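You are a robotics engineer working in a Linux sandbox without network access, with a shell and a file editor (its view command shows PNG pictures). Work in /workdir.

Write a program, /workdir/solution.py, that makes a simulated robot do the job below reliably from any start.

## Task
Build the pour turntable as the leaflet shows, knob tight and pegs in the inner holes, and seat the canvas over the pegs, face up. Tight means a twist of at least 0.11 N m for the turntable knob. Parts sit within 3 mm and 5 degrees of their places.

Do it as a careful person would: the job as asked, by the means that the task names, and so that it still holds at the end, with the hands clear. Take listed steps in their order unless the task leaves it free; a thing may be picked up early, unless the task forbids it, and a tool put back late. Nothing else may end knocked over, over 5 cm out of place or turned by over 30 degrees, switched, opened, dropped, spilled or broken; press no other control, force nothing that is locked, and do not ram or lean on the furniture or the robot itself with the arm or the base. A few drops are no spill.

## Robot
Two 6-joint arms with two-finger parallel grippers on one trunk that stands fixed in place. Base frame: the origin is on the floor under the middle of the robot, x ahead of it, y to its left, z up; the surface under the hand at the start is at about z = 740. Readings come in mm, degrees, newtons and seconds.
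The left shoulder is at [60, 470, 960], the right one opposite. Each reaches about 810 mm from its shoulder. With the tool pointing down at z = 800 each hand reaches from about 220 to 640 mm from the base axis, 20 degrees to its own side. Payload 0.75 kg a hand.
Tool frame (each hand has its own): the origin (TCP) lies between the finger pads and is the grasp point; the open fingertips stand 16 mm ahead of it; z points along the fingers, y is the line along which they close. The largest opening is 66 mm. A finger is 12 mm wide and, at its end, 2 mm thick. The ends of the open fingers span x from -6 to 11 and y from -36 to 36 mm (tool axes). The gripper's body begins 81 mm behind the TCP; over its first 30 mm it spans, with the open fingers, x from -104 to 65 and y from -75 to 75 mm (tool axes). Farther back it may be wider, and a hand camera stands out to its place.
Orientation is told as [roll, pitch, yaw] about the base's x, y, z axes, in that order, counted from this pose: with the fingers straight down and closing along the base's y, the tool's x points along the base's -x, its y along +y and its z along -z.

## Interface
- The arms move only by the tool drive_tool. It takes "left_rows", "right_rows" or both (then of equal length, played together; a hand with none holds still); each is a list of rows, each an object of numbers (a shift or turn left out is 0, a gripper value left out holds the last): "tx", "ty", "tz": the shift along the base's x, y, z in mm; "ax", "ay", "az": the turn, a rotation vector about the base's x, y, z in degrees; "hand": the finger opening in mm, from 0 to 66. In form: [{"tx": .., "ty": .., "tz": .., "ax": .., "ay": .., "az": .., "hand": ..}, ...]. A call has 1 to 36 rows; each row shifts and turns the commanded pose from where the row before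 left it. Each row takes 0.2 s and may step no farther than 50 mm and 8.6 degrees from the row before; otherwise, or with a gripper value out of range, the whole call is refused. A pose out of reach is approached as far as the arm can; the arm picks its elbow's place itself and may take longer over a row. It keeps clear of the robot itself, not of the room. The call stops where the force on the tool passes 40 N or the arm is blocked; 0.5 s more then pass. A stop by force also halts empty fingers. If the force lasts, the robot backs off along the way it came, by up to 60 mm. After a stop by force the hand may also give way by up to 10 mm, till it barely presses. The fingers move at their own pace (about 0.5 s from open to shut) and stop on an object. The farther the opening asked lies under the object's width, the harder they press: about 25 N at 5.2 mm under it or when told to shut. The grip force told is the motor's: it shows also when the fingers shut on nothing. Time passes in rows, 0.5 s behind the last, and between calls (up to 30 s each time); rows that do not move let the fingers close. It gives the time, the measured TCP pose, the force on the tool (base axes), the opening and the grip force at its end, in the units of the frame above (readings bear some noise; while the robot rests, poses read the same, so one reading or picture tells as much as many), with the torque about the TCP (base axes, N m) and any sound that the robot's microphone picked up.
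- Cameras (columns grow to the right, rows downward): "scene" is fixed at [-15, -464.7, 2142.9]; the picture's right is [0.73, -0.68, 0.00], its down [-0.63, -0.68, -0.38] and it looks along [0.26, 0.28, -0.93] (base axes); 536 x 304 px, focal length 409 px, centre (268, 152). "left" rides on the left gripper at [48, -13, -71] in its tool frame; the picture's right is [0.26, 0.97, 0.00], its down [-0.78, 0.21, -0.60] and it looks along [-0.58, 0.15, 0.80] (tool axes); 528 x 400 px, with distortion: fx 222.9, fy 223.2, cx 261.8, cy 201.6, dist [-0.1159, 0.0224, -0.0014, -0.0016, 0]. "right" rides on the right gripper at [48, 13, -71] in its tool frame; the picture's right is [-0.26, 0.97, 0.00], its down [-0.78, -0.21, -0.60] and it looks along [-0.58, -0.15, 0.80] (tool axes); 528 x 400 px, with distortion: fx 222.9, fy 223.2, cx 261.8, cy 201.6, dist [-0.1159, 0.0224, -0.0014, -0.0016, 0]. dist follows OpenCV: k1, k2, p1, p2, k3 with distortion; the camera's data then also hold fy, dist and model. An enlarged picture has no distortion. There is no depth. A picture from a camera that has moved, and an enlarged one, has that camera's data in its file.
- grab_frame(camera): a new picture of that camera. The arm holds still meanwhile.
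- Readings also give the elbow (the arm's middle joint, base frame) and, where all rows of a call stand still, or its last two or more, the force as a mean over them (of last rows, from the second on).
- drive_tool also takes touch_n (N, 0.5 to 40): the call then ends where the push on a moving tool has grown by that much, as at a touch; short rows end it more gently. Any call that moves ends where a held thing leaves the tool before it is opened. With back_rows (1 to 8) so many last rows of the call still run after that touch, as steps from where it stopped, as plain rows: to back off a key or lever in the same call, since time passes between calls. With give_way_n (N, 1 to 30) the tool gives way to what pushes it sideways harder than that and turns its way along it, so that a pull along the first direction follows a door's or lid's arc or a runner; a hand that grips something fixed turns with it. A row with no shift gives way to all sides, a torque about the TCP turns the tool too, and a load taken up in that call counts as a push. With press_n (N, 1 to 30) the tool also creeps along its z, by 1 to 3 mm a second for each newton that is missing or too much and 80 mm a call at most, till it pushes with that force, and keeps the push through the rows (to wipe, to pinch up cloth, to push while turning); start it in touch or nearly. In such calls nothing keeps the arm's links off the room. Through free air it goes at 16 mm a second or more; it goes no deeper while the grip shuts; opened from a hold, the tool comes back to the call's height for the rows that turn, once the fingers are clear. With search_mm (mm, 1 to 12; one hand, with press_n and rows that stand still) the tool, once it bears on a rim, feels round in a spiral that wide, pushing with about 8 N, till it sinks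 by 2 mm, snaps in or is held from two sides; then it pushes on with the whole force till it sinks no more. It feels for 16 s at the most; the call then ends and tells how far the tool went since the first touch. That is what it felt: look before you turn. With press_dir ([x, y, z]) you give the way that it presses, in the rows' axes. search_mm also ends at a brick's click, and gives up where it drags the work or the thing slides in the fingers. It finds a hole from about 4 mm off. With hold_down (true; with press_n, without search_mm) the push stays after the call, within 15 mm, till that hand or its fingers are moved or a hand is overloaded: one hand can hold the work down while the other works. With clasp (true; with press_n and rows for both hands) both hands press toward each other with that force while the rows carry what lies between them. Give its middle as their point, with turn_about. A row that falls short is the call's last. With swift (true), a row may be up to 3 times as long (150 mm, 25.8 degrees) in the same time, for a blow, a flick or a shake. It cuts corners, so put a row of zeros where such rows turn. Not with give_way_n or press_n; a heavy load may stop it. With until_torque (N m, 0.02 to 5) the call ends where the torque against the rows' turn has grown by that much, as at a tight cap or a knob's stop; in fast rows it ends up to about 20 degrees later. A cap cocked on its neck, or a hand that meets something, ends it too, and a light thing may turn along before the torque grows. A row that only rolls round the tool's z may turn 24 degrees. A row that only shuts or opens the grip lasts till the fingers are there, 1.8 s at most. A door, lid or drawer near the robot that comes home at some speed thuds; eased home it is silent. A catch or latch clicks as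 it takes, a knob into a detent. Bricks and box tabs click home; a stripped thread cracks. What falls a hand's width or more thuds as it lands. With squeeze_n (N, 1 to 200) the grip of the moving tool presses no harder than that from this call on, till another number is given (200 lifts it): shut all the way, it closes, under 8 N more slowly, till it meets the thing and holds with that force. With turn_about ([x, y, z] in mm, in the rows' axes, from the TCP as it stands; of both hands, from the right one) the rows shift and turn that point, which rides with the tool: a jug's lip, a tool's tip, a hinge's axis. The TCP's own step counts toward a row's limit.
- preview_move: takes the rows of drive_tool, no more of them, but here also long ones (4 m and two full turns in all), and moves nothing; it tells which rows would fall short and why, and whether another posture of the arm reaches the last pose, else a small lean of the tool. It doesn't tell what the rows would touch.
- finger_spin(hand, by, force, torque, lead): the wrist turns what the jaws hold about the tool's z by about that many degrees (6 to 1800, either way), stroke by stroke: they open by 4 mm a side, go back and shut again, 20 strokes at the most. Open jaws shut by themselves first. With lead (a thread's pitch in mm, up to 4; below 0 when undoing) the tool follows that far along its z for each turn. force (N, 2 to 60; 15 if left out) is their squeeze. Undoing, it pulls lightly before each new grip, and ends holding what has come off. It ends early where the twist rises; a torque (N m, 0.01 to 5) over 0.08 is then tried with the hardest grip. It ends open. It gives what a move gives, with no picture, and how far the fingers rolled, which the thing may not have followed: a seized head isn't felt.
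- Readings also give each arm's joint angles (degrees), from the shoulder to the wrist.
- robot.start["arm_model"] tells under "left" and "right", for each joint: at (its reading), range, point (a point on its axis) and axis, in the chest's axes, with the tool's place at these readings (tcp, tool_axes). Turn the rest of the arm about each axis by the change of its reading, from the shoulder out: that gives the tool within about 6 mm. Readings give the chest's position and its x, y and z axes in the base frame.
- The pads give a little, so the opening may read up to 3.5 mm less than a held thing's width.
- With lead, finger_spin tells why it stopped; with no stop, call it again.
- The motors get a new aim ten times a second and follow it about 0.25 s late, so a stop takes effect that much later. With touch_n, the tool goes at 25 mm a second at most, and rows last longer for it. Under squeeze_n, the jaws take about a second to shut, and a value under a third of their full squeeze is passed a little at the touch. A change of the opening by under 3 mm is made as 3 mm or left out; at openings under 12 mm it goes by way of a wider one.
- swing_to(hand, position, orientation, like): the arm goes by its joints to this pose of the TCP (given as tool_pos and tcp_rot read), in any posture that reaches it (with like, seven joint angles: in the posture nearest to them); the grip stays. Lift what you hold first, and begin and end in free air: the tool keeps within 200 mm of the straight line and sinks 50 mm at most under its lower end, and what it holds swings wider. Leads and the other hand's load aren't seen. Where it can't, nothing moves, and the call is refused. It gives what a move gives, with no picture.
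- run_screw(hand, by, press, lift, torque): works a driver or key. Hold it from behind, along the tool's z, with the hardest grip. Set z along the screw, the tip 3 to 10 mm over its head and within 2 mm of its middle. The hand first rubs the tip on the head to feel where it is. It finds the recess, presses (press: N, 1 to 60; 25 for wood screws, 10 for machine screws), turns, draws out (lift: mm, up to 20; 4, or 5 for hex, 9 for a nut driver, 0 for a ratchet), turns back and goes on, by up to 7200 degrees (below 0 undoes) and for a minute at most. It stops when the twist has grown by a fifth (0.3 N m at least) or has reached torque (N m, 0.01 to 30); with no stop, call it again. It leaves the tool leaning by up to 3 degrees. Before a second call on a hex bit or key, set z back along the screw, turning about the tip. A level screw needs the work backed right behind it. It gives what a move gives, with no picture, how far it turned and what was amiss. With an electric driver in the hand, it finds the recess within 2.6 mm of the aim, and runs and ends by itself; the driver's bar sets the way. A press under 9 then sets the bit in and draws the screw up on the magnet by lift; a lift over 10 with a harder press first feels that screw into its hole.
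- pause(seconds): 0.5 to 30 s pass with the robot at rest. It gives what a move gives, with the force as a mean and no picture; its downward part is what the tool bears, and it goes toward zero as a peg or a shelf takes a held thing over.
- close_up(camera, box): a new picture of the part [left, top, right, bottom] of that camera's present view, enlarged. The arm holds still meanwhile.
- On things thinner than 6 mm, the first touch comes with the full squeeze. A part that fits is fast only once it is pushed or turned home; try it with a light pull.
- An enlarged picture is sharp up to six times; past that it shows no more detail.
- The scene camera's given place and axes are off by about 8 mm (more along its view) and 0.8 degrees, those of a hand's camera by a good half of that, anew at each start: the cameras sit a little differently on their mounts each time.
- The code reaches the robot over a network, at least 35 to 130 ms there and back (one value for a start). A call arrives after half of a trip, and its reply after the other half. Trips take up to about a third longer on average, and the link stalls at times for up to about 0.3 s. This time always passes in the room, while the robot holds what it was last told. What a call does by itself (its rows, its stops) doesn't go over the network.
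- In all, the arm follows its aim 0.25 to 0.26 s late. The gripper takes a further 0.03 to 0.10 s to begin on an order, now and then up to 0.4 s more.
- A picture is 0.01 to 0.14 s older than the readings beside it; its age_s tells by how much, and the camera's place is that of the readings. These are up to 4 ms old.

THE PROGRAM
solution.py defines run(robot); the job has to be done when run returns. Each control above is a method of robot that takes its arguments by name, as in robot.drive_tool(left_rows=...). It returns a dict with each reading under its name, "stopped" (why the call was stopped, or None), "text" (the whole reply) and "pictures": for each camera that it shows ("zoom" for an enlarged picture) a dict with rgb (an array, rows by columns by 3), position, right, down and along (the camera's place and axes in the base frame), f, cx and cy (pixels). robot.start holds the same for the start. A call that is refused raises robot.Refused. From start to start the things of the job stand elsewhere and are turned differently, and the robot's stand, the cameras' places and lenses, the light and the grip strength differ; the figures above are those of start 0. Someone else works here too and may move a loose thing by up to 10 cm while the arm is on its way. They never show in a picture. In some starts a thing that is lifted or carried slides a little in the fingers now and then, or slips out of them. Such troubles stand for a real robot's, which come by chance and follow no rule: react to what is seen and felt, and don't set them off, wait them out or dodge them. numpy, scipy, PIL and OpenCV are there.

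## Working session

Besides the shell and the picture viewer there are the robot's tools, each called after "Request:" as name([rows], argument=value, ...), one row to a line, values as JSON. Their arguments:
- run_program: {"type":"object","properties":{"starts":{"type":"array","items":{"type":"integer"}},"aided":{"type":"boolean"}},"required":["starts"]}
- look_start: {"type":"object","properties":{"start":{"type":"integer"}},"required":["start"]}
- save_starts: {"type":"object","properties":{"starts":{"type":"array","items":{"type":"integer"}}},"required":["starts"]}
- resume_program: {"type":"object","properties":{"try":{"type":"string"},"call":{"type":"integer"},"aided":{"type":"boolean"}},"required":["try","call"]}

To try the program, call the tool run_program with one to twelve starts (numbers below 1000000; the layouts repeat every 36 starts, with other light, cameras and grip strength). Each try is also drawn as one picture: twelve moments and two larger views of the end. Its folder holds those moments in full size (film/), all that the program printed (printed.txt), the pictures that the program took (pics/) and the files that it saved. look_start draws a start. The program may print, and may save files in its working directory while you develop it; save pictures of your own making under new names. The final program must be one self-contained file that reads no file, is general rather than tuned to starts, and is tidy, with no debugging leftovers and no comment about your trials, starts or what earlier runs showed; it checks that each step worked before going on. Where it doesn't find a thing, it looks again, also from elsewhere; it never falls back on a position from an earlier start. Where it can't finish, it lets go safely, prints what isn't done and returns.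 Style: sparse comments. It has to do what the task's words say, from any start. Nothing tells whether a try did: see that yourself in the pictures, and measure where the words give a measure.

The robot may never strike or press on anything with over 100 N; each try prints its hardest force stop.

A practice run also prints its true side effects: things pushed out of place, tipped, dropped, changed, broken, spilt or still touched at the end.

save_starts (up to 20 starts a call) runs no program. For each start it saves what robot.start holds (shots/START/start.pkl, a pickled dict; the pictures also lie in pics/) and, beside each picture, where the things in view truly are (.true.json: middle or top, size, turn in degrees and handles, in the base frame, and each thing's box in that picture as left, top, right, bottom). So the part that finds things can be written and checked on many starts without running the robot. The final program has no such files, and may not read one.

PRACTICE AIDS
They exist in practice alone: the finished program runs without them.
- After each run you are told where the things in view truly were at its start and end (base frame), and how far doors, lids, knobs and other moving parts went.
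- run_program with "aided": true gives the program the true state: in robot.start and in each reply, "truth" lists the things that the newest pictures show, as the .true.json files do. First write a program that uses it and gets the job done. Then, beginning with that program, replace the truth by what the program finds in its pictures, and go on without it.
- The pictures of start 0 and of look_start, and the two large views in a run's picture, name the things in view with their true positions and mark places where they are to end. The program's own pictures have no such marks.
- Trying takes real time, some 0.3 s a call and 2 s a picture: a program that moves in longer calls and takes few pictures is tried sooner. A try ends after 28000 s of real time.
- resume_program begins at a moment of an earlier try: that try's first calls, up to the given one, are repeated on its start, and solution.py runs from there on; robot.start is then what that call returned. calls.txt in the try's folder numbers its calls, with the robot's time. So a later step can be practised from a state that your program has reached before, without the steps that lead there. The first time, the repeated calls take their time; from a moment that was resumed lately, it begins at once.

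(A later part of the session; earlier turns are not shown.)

Request:
run_program(starts=[0,2,4,14,16,22], aided=true)

```text
start 0: the program ran to its end; ended at 319 s after 209 calls; force stops 0; side effects: none; picture: runs/032_start0/film.png
truly, at the start (base frame, mm): turntable base middle [501.0, -198.0, 790.0], turned 95.0 degrees; thrust bearing middle [273.0, -528.0, 746.0], turned 94.0 degrees; turntable hub middle [489.0, -374.0, 756.0], turned 75.0 degrees; blue turntable arm middle [374.0, -481.0, 746.0], turned -96.0 degrees; silver turntable arm middle [279.0, -153.0, 746.0], turned 94.0 degrees; brass collar middle [480.0, -493.0, 746.0], turned 42.0 degrees; canvas peg middle [390.0, 360.0, 762.0], turned -59.0 degrees; canvas peg middle [285.0, 185.0, 767.0], turned -90.0 degrees; canvas peg middle [285.0, 135.0, 767.0], turned -90.0 degrees; canvas peg middle [415.0, 15.0, 762.0], turned 83.0 degrees; class canvas middle [465.0, 160.0, 793.0], turned -90.0 degrees; turntable knob middle [490.0, -566.0, 747.0], turned 80.0 degrees; turntable leaflet middle [719.0, -207.0, 873.0], turned -90.0 degrees
truly, at the end (base frame, mm): turntable base middle [430.0, -124.0, 790.0], turned 92.0 degrees; turntable hub middle [430.0, -125.0, 797.0], turned 100.0 degrees; blue turntable arm middle [322.0, -510.0, 746.0], turned -96.0 degrees; silver turntable arm middle [279.0, -153.0, 746.0], turned 94.0 degrees; brass collar middle [480.0, -493.0, 746.0], turned 42.0 degrees; canvas peg middle [390.0, 360.0, 762.0], turned -59.0 degrees; canvas peg middle [285.0, 185.0, 767.0], turned -90.0 degrees; canvas peg middle [285.0, 135.0, 767.0], turned -90.0 degrees; canvas peg middle [415.0, 15.0, 762.0], turned 83.0 degrees; class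 canvas middle [465.0, 160.0, 793.0], turned -90.0 degrees; turntable knob middle [490.0, -566.0, 747.0], turned 80.0 degrees
Trying again: the blue arm is no longer where it was.
Trying again: the blue arm cannot be reached.
Trying again: the blue arm cannot be reached.
Trying again: the blue arm cannot be reached.
Trying again: the blue arm cannot be reached.
Stopped: the blue arm cannot be reached. Not done: fitting the blue arm, fitting the silver arm, fitting the collar, tightening the knob, setting the pegs, seating the canvas.

start 2: the program ran to its end; ended at 1870 s after 1191 calls; force stops 0; side effects: sp peg is still touched; picture: runs/032_start2/film.png
truly, at the start (base frame, mm): turntable base middle [507.0, -143.0, 790.0], turned -102.0 degrees; thrust bearing middle [449.0, -314.0, 746.0], turned -84.0 degrees; turntable hub middle [528.0, -426.0, 756.0], turned -2.0 degrees; blue turntable arm middle [301.0, -388.0, 746.0], turned -91.0 degrees; silver turntable arm middle [400.0, -441.0, 746.0], turned -91.0 degrees; brass collar middle [701.0, -498.0, 746.0], turned 51.0 degrees; canvas peg middle [378.0, 335.0, 762.0], turned 100.0 degrees; canvas peg middle [375.0, 215.0, 751.0], turned -91.0 degrees; canvas peg middle [382.0, 42.0, 762.0], turned -18.0 degrees; canvas peg middle [379.0, -243.0, 762.0], turned 36.0 degrees; class canvas middle [515.0, 160.0, 793.0], turned -90.0 degrees; turntable knob middle [704.0, -268.0, 747.0], turned -171.0 degrees
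truly, at the end (base frame, mm): turntable base middle [420.0, -117.0, 790.0], turned -107.0 degrees; thrust bearing middle [420.0, -116.0, 775.0], turned -93.0 degrees; turntable hub middle [420.0, -116.0, 797.0], turned -104.0 degrees; blue turntable arm middle [420.0, -116.0, 813.0], turned 77.0 degrees; silver turntable arm middle [420.0, -117.0, 813.0], turned -14.0 degrees; brass collar middle [420.0, -117.0, 825.0], turned -35.0 degrees; canvas peg middle [510.0, -140.0, 830.0], turned -35.0 degrees; canvas peg middle [330.0, -94.0, 830.0], turned -170.0 degrees; canvas peg middle [441.0, -26.0, 830.0], turned 60.0 degrees; canvas peg middle [-4.0, -209.0, 1025.0], turned 5.0 degrees; class canvas middle [515.0, 160.0, 793.0], turned -90.0 degrees; turntable knob middle [420.0, -117.0, 839.0], turned -67.0 degrees
Trying again: the peg is not on the turntable.
Trying again: the peg is no longer where it was.
Trying again: the peg does not go into its place.
Trying again: the fingers did not get hold of the peg.
Trying again: the fingers did not get hold of the peg.
Trying again: the fingers did not get hold of the peg.
Trying again: the fingers did not get hold of the peg.
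Trying again: the peg does not go into its place.
Trying again: the fingers did not get hold of the peg.
Trying again: the peg does not go into its place.
Trying again: the fingers did not get hold of the peg.
Stopped: the peg does not go into its place. Not done: setting the pegs, seating the canvas.

start 4: the program ran to its end; ended at 719 s after 561 calls; force stops 0; side effects: sp knob is still touched; picture: runs/032_start4/film.png
truly, at the start (base frame, mm): turntable base middle [435.0, 68.0, 790.0], turned -120.0 degrees; thrust bearing middle [635.0, -97.0, 746.0], turned 55.0 degrees; turntable hub middle [435.0, -163.0, 756.0], turned 85.0 degrees; blue turntable arm middle [234.0, -262.0, 746.0], turned -99.0 degrees; silver turntable arm middle [305.0, -250.0, 746.0], turned -90.0 degrees; brass collar middle [494.0, -263.0, 746.0], turned -91.0 degrees; canvas peg middle [275.0, 506.0, 762.0], turned -16.0 degrees; canvas peg middle [294.0, 83.0, 762.0], turned -139.0 degrees; class canvas middle [415.0, 360.0, 793.0], turned -90.0 degrees; turntable knob middle [256.0, -23.0, 747.0], turned -94.0 degrees; turntable leaflet middle [691.0, 164.0, 873.0], turned -89.0 degrees
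truly, at the end (base frame, mm): turntable base middle [380.0, -12.0, 790.0], turned -122.0 degrees; thrust bearing middle [381.0, -12.0, 775.0], turned 118.0 degrees; turntable hub middle [381.0, -12.0, 797.0], turned 137.0 degrees; blue turntable arm middle [380.0, -12.0, 813.0], turned 139.0 degrees; silver turntable arm middle [380.0, -12.0, 813.0], turned -133.0 degrees; brass collar middle [380.0, -12.0, 825.0], turned -62.0 degrees; canvas peg middle [275.0, 506.0, 762.0], turned -16.0 degrees; canvas peg middle [273.0, 312.0, 762.0], turned -138.0 degrees; canvas peg middle [264.0, 265.0, 762.0], turned -118.0 degrees; class canvas middle [415.0, 360.0, 793.0], turned -90.0 degrees; turntable knob middle [53.0, -230.0, 1000.0], turned 110.0 degrees
Trying again: the fingers did not get hold of the knob.
Trying again: the knob does not go into its place.
Trying again: there is no room to put the knob down.
Trying again: there is no room to put the knob down.
Trying again: there is no room to put the knob down.
Stopped: there is no room to put the knob down. Not done: tightening the knob, setting the pegs, seating the canvas.

start 14: the program ran to its end; ended at 921 s after 612 calls; force stops 0; side effects: none; picture: runs/032_start14/film.png
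truly, at the start (base frame, mm): turntable base middle [341.0, 47.0, 790.0], turned 172.0 degrees; thrust bearing middle [536.0, -293.0, 746.0], turned 38.0 degrees; turntable hub middle [476.0, -165.0, 756.0], turned 76.0 degrees; blue turntable arm middle [267.0, -353.0, 746.0], turned 76.0 degrees; silver turntable arm middle [590.0, -151.0, 746.0], turned 92.0 degrees; brass collar middle [214.0, -85.0, 746.0], turned -6.0 degrees; canvas peg middle [284.0, 495.0, 762.0], turned 91.0 degrees; canvas peg middle [280.0, 404.0, 762.0], turned 178.0 degrees; canvas peg middle [285.0, 329.0, 762.0], turned 25.0 degrees; canvas peg middle [265.0, 171.0, 762.0], turned 71.0 degrees; class canvas middle [415.0, 360.0, 793.0], turned -90.0 degrees; turntable knob middle [546.0, 51.0, 747.0], turned -82.0 degrees; turntable leaflet middle [746.0, 74.0, 873.0], turned -93.0 degrees
truly, at the end (base frame, mm): turntable base middle [350.0, -3.0, 790.0], turned 174.0 degrees; turntable hub middle [350.0, -2.0, 797.0], turned 136.0 degrees; blue turntable arm middle [350.0, -3.0, 813.0], turned 136.0 degrees; silver turntable arm middle [350.0, -3.0, 813.0], turned 46.0 degrees; brass collar middle [214.0, -85.0, 746.0], turned -6.0 degrees; canvas peg middle [284.0, 495.0, 762.0], turned 91.0 degrees; canvas peg middle [280.0, 404.0, 762.0], turned 178.0 degrees; canvas peg middle [285.0, 329.0, 762.0], turned 25.0 degrees; canvas peg middle [265.0, 171.0, 762.0], turned 71.0 degrees; class canvas middle [415.0, 360.0, 793.0], turned -90.0 degrees; turntable knob middle [248.0, -174.0, 747.0], turned -110.0 degrees
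Trying again: the collar could not be made out.
Trying again: the collar could not be made out.
Trying again: the collar could not be made out.
Trying again: the collar could not be made out.
Trying again: the collar could not be made out.
Stopped: the collar could not be made out. Not done: fitting the collar, tightening the knob, setting the pegs, seating the canvas.

start 16: the program ran to its end; ended at 1207 s after 865 calls; force stops 0; side effects: none; picture: runs/032_start16/film.png
truly, at the start (base frame, mm): turntable base middle [577.0, 7.0, 790.0], turned -96.0 degrees; thrust bearing middle [407.0, -403.0, 746.0], turned 7.0 degrees; turntable hub middle [554.0, -202.0, 756.0], turned -103.0 degrees; blue turntable arm middle [470.0, -322.0, 746.0], turned 174.0 degrees; silver turntable arm middle [527.0, -494.0, 746.0], turned -172.0 degrees; brass collar middle [313.0, -159.0, 746.0], turned 134.0 degrees; canvas peg middle [282.0, 400.0, 751.0], turned -90.0 degrees; canvas peg middle [389.0, 356.0, 762.0], turned 174.0 degrees; canvas peg middle [375.0, 306.0, 762.0], turned 59.0 degrees; canvas peg middle [468.0, 145.0, 762.0], turned 165.0 degrees; class canvas middle [515.0, 310.0, 793.0], turned -90.0 degrees; turntable knob middle [414.0, -108.0, 747.0], turned -138.0 degrees
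truly, at the end (base frame, mm): turntable base middle [423.0, -62.0, 790.0], turned -95.0 degrees; turntable hub middle [423.0, -63.0, 797.0], turned 55.0 degrees; blue turntable arm middle [423.0, -63.0, 813.0], turned -34.0 degrees; silver turntable arm middle [423.0, -63.0, 813.0], turned -124.0 degrees; canvas peg middle [371.0, -139.0, 832.0], turned -63.0 degrees; canvas peg middle [347.0, -10.0, 830.0], turned 163.0 degrees; canvas peg middle [475.0, 13.0, 830.0], turned -1.0 degrees; canvas peg middle [500.0, -115.0, 830.0], turned 167.0 degrees; class canvas middle [423.0, -62.0, 852.0], turned -80.0 degrees; turntable knob middle [423.0, -62.0, 839.0], turned -14.0 degrees
Trying again: the peg is no longer where it was.
The turntable is built and the canvas is seated.

start 22: the program ran to its end; ended at 1008 s after 688 calls; force stops 0; side effects: none; picture: runs/032_start22/film.png
truly, at the start (base frame, mm): turntable base middle [390.0, -27.0, 790.0], turned 7.0 degrees; thrust bearing middle [703.0, -388.0, 746.0], turned 10.0 degrees; turntable hub middle [501.0, -278.0, 756.0], turned -82.0 degrees; blue turntable arm middle [260.0, -434.0, 746.0], turned -95.0 degrees; silver turntable arm middle [343.0, -344.0, 746.0], turned -91.0 degrees; brass collar middle [444.0, -451.0, 746.0], turned -11.0 degrees; canvas peg middle [279.0, 351.0, 762.0], turned -92.0 degrees; canvas peg middle [331.0, 277.0, 762.0], turned 147.0 degrees; canvas peg middle [359.0, 198.0, 751.0], turned -94.0 degrees; canvas peg middle [248.0, -125.0, 762.0], turned -37.0 degrees; class canvas middle [465.0, 210.0, 793.0], turned -90.0 degrees; turntable knob middle [457.0, -560.0, 747.0], turned -11.0 degrees
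truly, at the end (base frame, mm): turntable base middle [385.0, -55.0, 790.0], turned -1.0 degrees; turntable hub middle [386.0, -55.0, 797.0], turned -63.0 degrees; blue turntable arm middle [386.0, -55.0, 813.0], turned 27.0 degrees; silver turntable arm middle [386.0, -55.0, 813.0], turned -64.0 degrees; canvas peg middle [345.0, 27.0, 830.0], turned -157.0 degrees; canvas peg middle [467.0, -13.0, 831.0], turned -144.0 degrees; canvas peg middle [359.0, 198.0, 751.0], turned -94.0 degrees; canvas peg middle [304.0, -98.0, 830.0], turned -32.0 degrees; class canvas middle [465.0, 210.0, 793.0], turned -90.0 degrees; turntable knob middle [385.0, -55.0, 839.0], turned -177.0 degrees
Trying again: the silver arm slipped out of the fingers.
Trying again: the peg cannot be reached.
Trying again: the peg cannot be reached.
Trying again: the peg cannot be reached.
Trying again: the peg cannot be reached.
Trying again: the peg cannot be reached.
Trying again: the peg cannot be reached.
Trying again: the peg cannot be reached.
Trying again: the peg cannot be reached.
Trying again: the peg cannot be reached.
Trying again: the peg cannot be reached.
Trying again: the peg cannot be reached.
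Stopped: the peg cannot be reached. Not done: setting the pegs, seating the canvas.
```

```bash
cd /workdir && ls && ls runs | tail -20 && wc -l src/*.py && dev/S 032 200 | head -150
```

```text
__pycache__
build.sh
dev
pics
runs
shots
solution.py
src
start0
view
022_start6
023_start1
023_start6
024_start1
025_start1
025_start9
026_start1
027_start11
027_start6
027_start9
028_start6
029_start11
030_start6
031_start6
032_start0
032_start14
032_start16
032_start2
032_start22
032_start4
   137 src/a_math.py
   132 src/b_vision.py
   184 src/c_shapes.py
   134 src/d_survey.py
   144 src/e_world.py
   237 src/f_arm.py
   369 src/g_worker.py
   237 src/h_handle.py
   377 src/i_job.py
   198 src/j_canvas.py
  2149 total
== 032_start0  209 END t=319 real=354 in calls 249
 206  see r blue arm share 0.13 n 194 d 142 off 18.9 FAILED
 206  TROUBLE the blue arm is no longer where it was
 208  move_aside blue arm
 208   TROUBLE the blue arm cannot be reached
 208  move_aside blue arm
 208   TROUBLE the blue arm cannot be reached
 208  move_aside blue arm
 208   TROUBLE the blue arm cannot be reached
 208  move_aside blue arm
 208   TROUBLE the blue arm cannot be reached
 208  move_aside blue arm
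 208   TROUBLE the blue arm cannot be reached
== 032_start14  612 END t=921 real=958 in calls 700
  61  STOPPED stopped in row 12 (left hand): the held thing left the tool; the commanded pose is now the measured one
  67   see r base share 0.34 n 176 d 250 off 35.0 FAILED
  69   see r base share 0.14 n 188 d 237 off 23.0 FAILED
  98  move_aside knob
 364  rub True (-0.2,0.1,-0.7|7) (-1.9,-1.0,-2.6|-0)
 388   see r collar share 0.14 n 105 d 239 off 27.5 FAILED
 390   see r collar share 0.14 n 105 d 240 off 26.7 FAILED
 401   see r collar share 0.02 n 93 d 284 off 20.3 FAILED
 403   see r collar share 0.02 n 63 d 275 off 21.3 FAILED
 414   see r collar share 0.02 n 64 d 277 off 20.4 FAILED
 416   see r collar share 0.02 n 87 d 284 off 19.9 FAILED
 416   TROUBLE the collar could not be made out
 427   see r collar share 0.03 n 135 d 275 off 7.0 FAILED
 429   see r collar share 0.03 n 135 d 272 off 8.9 FAILED
 440   see r collar share 0.01 n 59 d 264 off 26.5 FAILED
 442   see r collar share 0.01 n 58 d 263 off 26.7 FAILED
 453   see r collar share 0.03 n 135 d 275 off 4.2 FAILED
 455   see r collar share 0.04 n 135 d 279 off 2.2 FAILED
 455   TROUBLE the collar could not be made out
 466   see r collar share 0.03 n 135 d 276 off 8.3 FAILED
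 468   see r collar share 0.03 n 135 d 275 off 6.6 FAILED
 479   see r collar share 0.01 n 88 d 274 off 23.9 FAILED
 481   see r collar share 0.03 n 135 d 275 off 7.9 FAILED
 492   see r collar share 0.01 n 59 d 263 off 25.4 FAILED
 494   see r collar share 0.03 n 135 d 280 off 3.3 FAILED
 494   TROUBLE the collar could not be made out
 505   see r collar share 0.02 n 64 d 277 off 19.4 FAILED
 507   see r collar share 0.02 n 93 d 286 off 20.4 FAILED
 518   see r collar share 0.02 n 63 d 274 off 21.1 FAILED
 520   see r collar share 0.02 n 63 d 277 off 21.3 FAILED
 531   see r collar share 0.03 n 135 d 281 off 1.8 FAILED
 533   see r collar share 0.03 n 135 d 274 off 6.5 FAILED
 533   TROUBLE the collar could not be made out
 544   see r collar share 0.02 n 63 d 276 off 21.6 FAILED
 546   see r collar share 0.02 n 62 d 276 off 22.0 FAILED
 557   see r collar share 0.03 n 135 d 275 off 6.8 FAILED
 559   see r collar share 0.03 n 135 d 274 off 7.4 FAILED
 570   see r collar share 0.03 n 135 d 281 off 3.6 FAILED
 572   see r collar share 0.03 n 135 d 274 off 5.8 FAILED
 572   TROUBLE the collar could not be made out
 583   see r collar share 0.03 n 135 d 277 off 4.8 FAILED
 585   see r collar share 0.03 n 135 d 275 off 5.2 FAILED
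 596   see r collar share 0.01 n 59 d 267 off 25.1 FAILED
 598   see r collar share 0.03 n 135 d 272 off 9.1 FAILED
 609   see r collar share 0.01 n 61 d 264 off 24.5 FAILED
 611   see r collar share 0.04 n 135 d 274 off 6.0 FAILED
 611   TROUBLE the collar could not be made out
== 032_start16  865 END t=1207 real=1460 in calls 1336
  46  move_aside knob
 234  rub True (0.2,0.5,0.2|5) (-0.3,0.1,0.2|4) (-0.7,-0.1,0.1|2) (0.5,0.7,0.1|12) (-0.2,-0.3,0.2|5) (-0.8,1.7,-2.4|1)
 303  rub True (1.1,1.1,0.0|7) (0.7,0.7,-0.0|5) (0.3,0.3,-0.2|6) (0.2,0.4,-0.2|8) (-1.2,-1.5,-1.7|-1)
 368  rub True (-0.1,0.2,-2.1|2)
 418  rub True (0.0,0.2,-0.2|8) (-0.9,-0.8,-1.9|2)
 651   move_aside peg
 653    see l peg share 0.33 n 110 d 136 off 16.0 FAILED
 653    TROUBLE the peg is no longer where it was
 722   turn_table 90.0
 859  seated True [ 0.   0.1 -0.3 -0.2  0.9 -3.2] [([423.0, -62.0, 849.0], -80.0, 2), ([423.0, -62.0, 790.0], -95.0, 0)]
 863  seated True [-0.1 -0.2 -0.1 -0.1  1.1  0.9] [([423.0, -62.0, 852.0], -80.0, 0), ([423.0, -62.0, 790.0], -95.0, 0)]
== 032_start2 1191 END t=1870 real=1996 in calls 1815
  64  move_aside knob
 212  rub True (0.3,0.3,-0.6|6) (-1.0,-0.4,-4.3|-2)
 334  rub True (0.1,0.1,-0.2|7) (-1.0,-1.2,-4.8|1)
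 349  rub True (0.5,0.4,0.2|8) (-0.8,-0.7,-0.6|3) (-0.7,-0.6,-0.7|3) (-0.4,-0.5,-0.7|4) (-0.5,-0.7,-1.1|6) (0.0,-0.2,-1.0|6) (0.5,0.3,-1.1|5) (0.2,0.1,-1.1|4) (-0.5,-0.4,-1.1|6) (-0.4,0.2,-1.9|5)
 535   rub True (0.1,-0.1,0.9|2) (0.1,2.6,-2.7|2)
 602   turn_table -59.99999999999999
 623   turn_table -59.99999999999999
 643   turn_table -29.999999999999996
 838   rub False (-0.0,-0.0,-0.1|7) (-0.3,-0.1,0.0|5) (-0.9,0.1,-0.4|7) (-0.2,-0.2,-0.6|8) (-0.0,-0.5,-0.7|9) (-0.5,-0.3,-0.0|4) (0.9,-0.2,-0.5|8) (-1.1,-0.6,-0.3|6) (-2.4,-0.1,0.1|4) (0.1,-1.0,-0.3|7
 858   see r peg share 0.38 n 78 d 171 off 2.8 FAILED
 861   see r peg share 0.23 n 84 d 211 off 3.6 FAILED
 863   see r peg share 0.29 n 107 d 209 off 4.1 FAILED
 863   TROUBLE the peg is not on the turntable
 872    see r peg share 0.02 n 33 d 209 off 24.1 FAILED
 874    see r peg share 0.06 n 108 d 190 off 6.6 FAILED
 885   see r peg share 0.02 n 109 d 181 off 0.5 FAILED
 885   TROUBLE the peg is no longer where it was
 888    see r peg share 0.09 n 110 d 194 off 31.7 FAILED
 890    see r peg share 0.17 n 108 d 180 off 52.8 FAILED
 917   see r blue arm no picture FAILED
 918   see r blue arm no picture FAILED
 921   see r blue arm no picture FAILED
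 922   see r blue arm no picture FAILED
 925   see r blue arm no picture FAILED
 926   see r blue arm no picture FAILED
 929   see r blue arm no picture FAILED
 930   see r blue arm no picture FAILED
 932   TROUBLE the peg does not go into its place
 966   TROUBLE the fingers did not get hold of the peg
 978   TROUBLE the fingers did not get hold of the peg
 990   TROUBLE the fingers did not get hold of the peg
1002   TROUBLE the fingers did not get hold of the peg
1021   see r blue arm no picture FAILED
1022   see r blue arm no picture FAILED
1025   see r blue arm no picture FAILED
1026   see r blue arm no picture FAILED
1029   see r blue arm no picture FAILED
1030   see r blue arm no picture FAILED
1033   see r blue arm no picture FAILED
1034   see r blue arm no picture FAILED
1036   TROUBLE the peg does not go into its place
1057  rub True (2.2,0.8,-1.4|2)
1071   TROUBLE the fingers did not get hold of the peg
1074    see r peg share 0.02 n 75 d 243 off 12.0 FAILED
1076    see r peg share 0.02 n 106 d 230 off 5.4 FAILED
1100   see r blue arm no picture FAILED
1101   see r blue arm no picture FAILED
1104   see r blue arm no picture FAILED
1105   see r blue arm no picture FAILED
1108   see r blue arm no picture FAILED
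1109   see r blue arm no picture FAILED
1112   see r blue arm no picture FAILED
1113   see r blue arm no picture FAILED
1115   TROUBLE the peg does not go into its place
1146   TROUBLE the fingers did not get hold of the peg
1149    see r peg share 0.02 n 74 d 237 off 13.4 FAILED
1151    see r peg share 0.02 n 107 d 231 off 1.9 FAILED
1175   see r blue arm no picture FAILED
1176   see r blue arm no picture FAILED
1179   see r blue arm no picture FAILED
1180   see r blue arm no picture FAILED
1183   see r blue arm no picture FAILED
1184   see r blue arm no picture FAILED
1187   see r blue arm no picture FAILED
1188   see r blue arm no picture FAILED
1190   TROUBLE the peg does not go into its place
== 032_start22  688 END t=1008 real=1472 in calls 1075
 178  rub True (0.0,0.0,0.1|8) (-0.8,-0.8,0.0|1) (-2.2,-0.6,-2.3|2)
 275  STOPPED stopped in row 5 (right hand): the held thing left the tool; the commanded pose is now the measured one
 374  rub True (0.0,0.1,-0.0|4) (0.0,0.2,-0.1|10) (-0.1,0.2,-0.0|8) (-0.1,0.1,-0.1|10) (-1.0,-0.6,-0.2|3) (-1.3,0.2,-2.9|2)
 546   rub True (-0.0,0.0,-0.5|6) (-0.7,0.9,-3.0|2)
 631   move_aside peg
 631    TROUBLE the peg cannot be reached
 670   rub True (-0.2,0.4,-0.4|7) (0.3,-3.2,-2.9|1)
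 687   move_aside peg
 687    TROUBLE the peg cannot be reached
```

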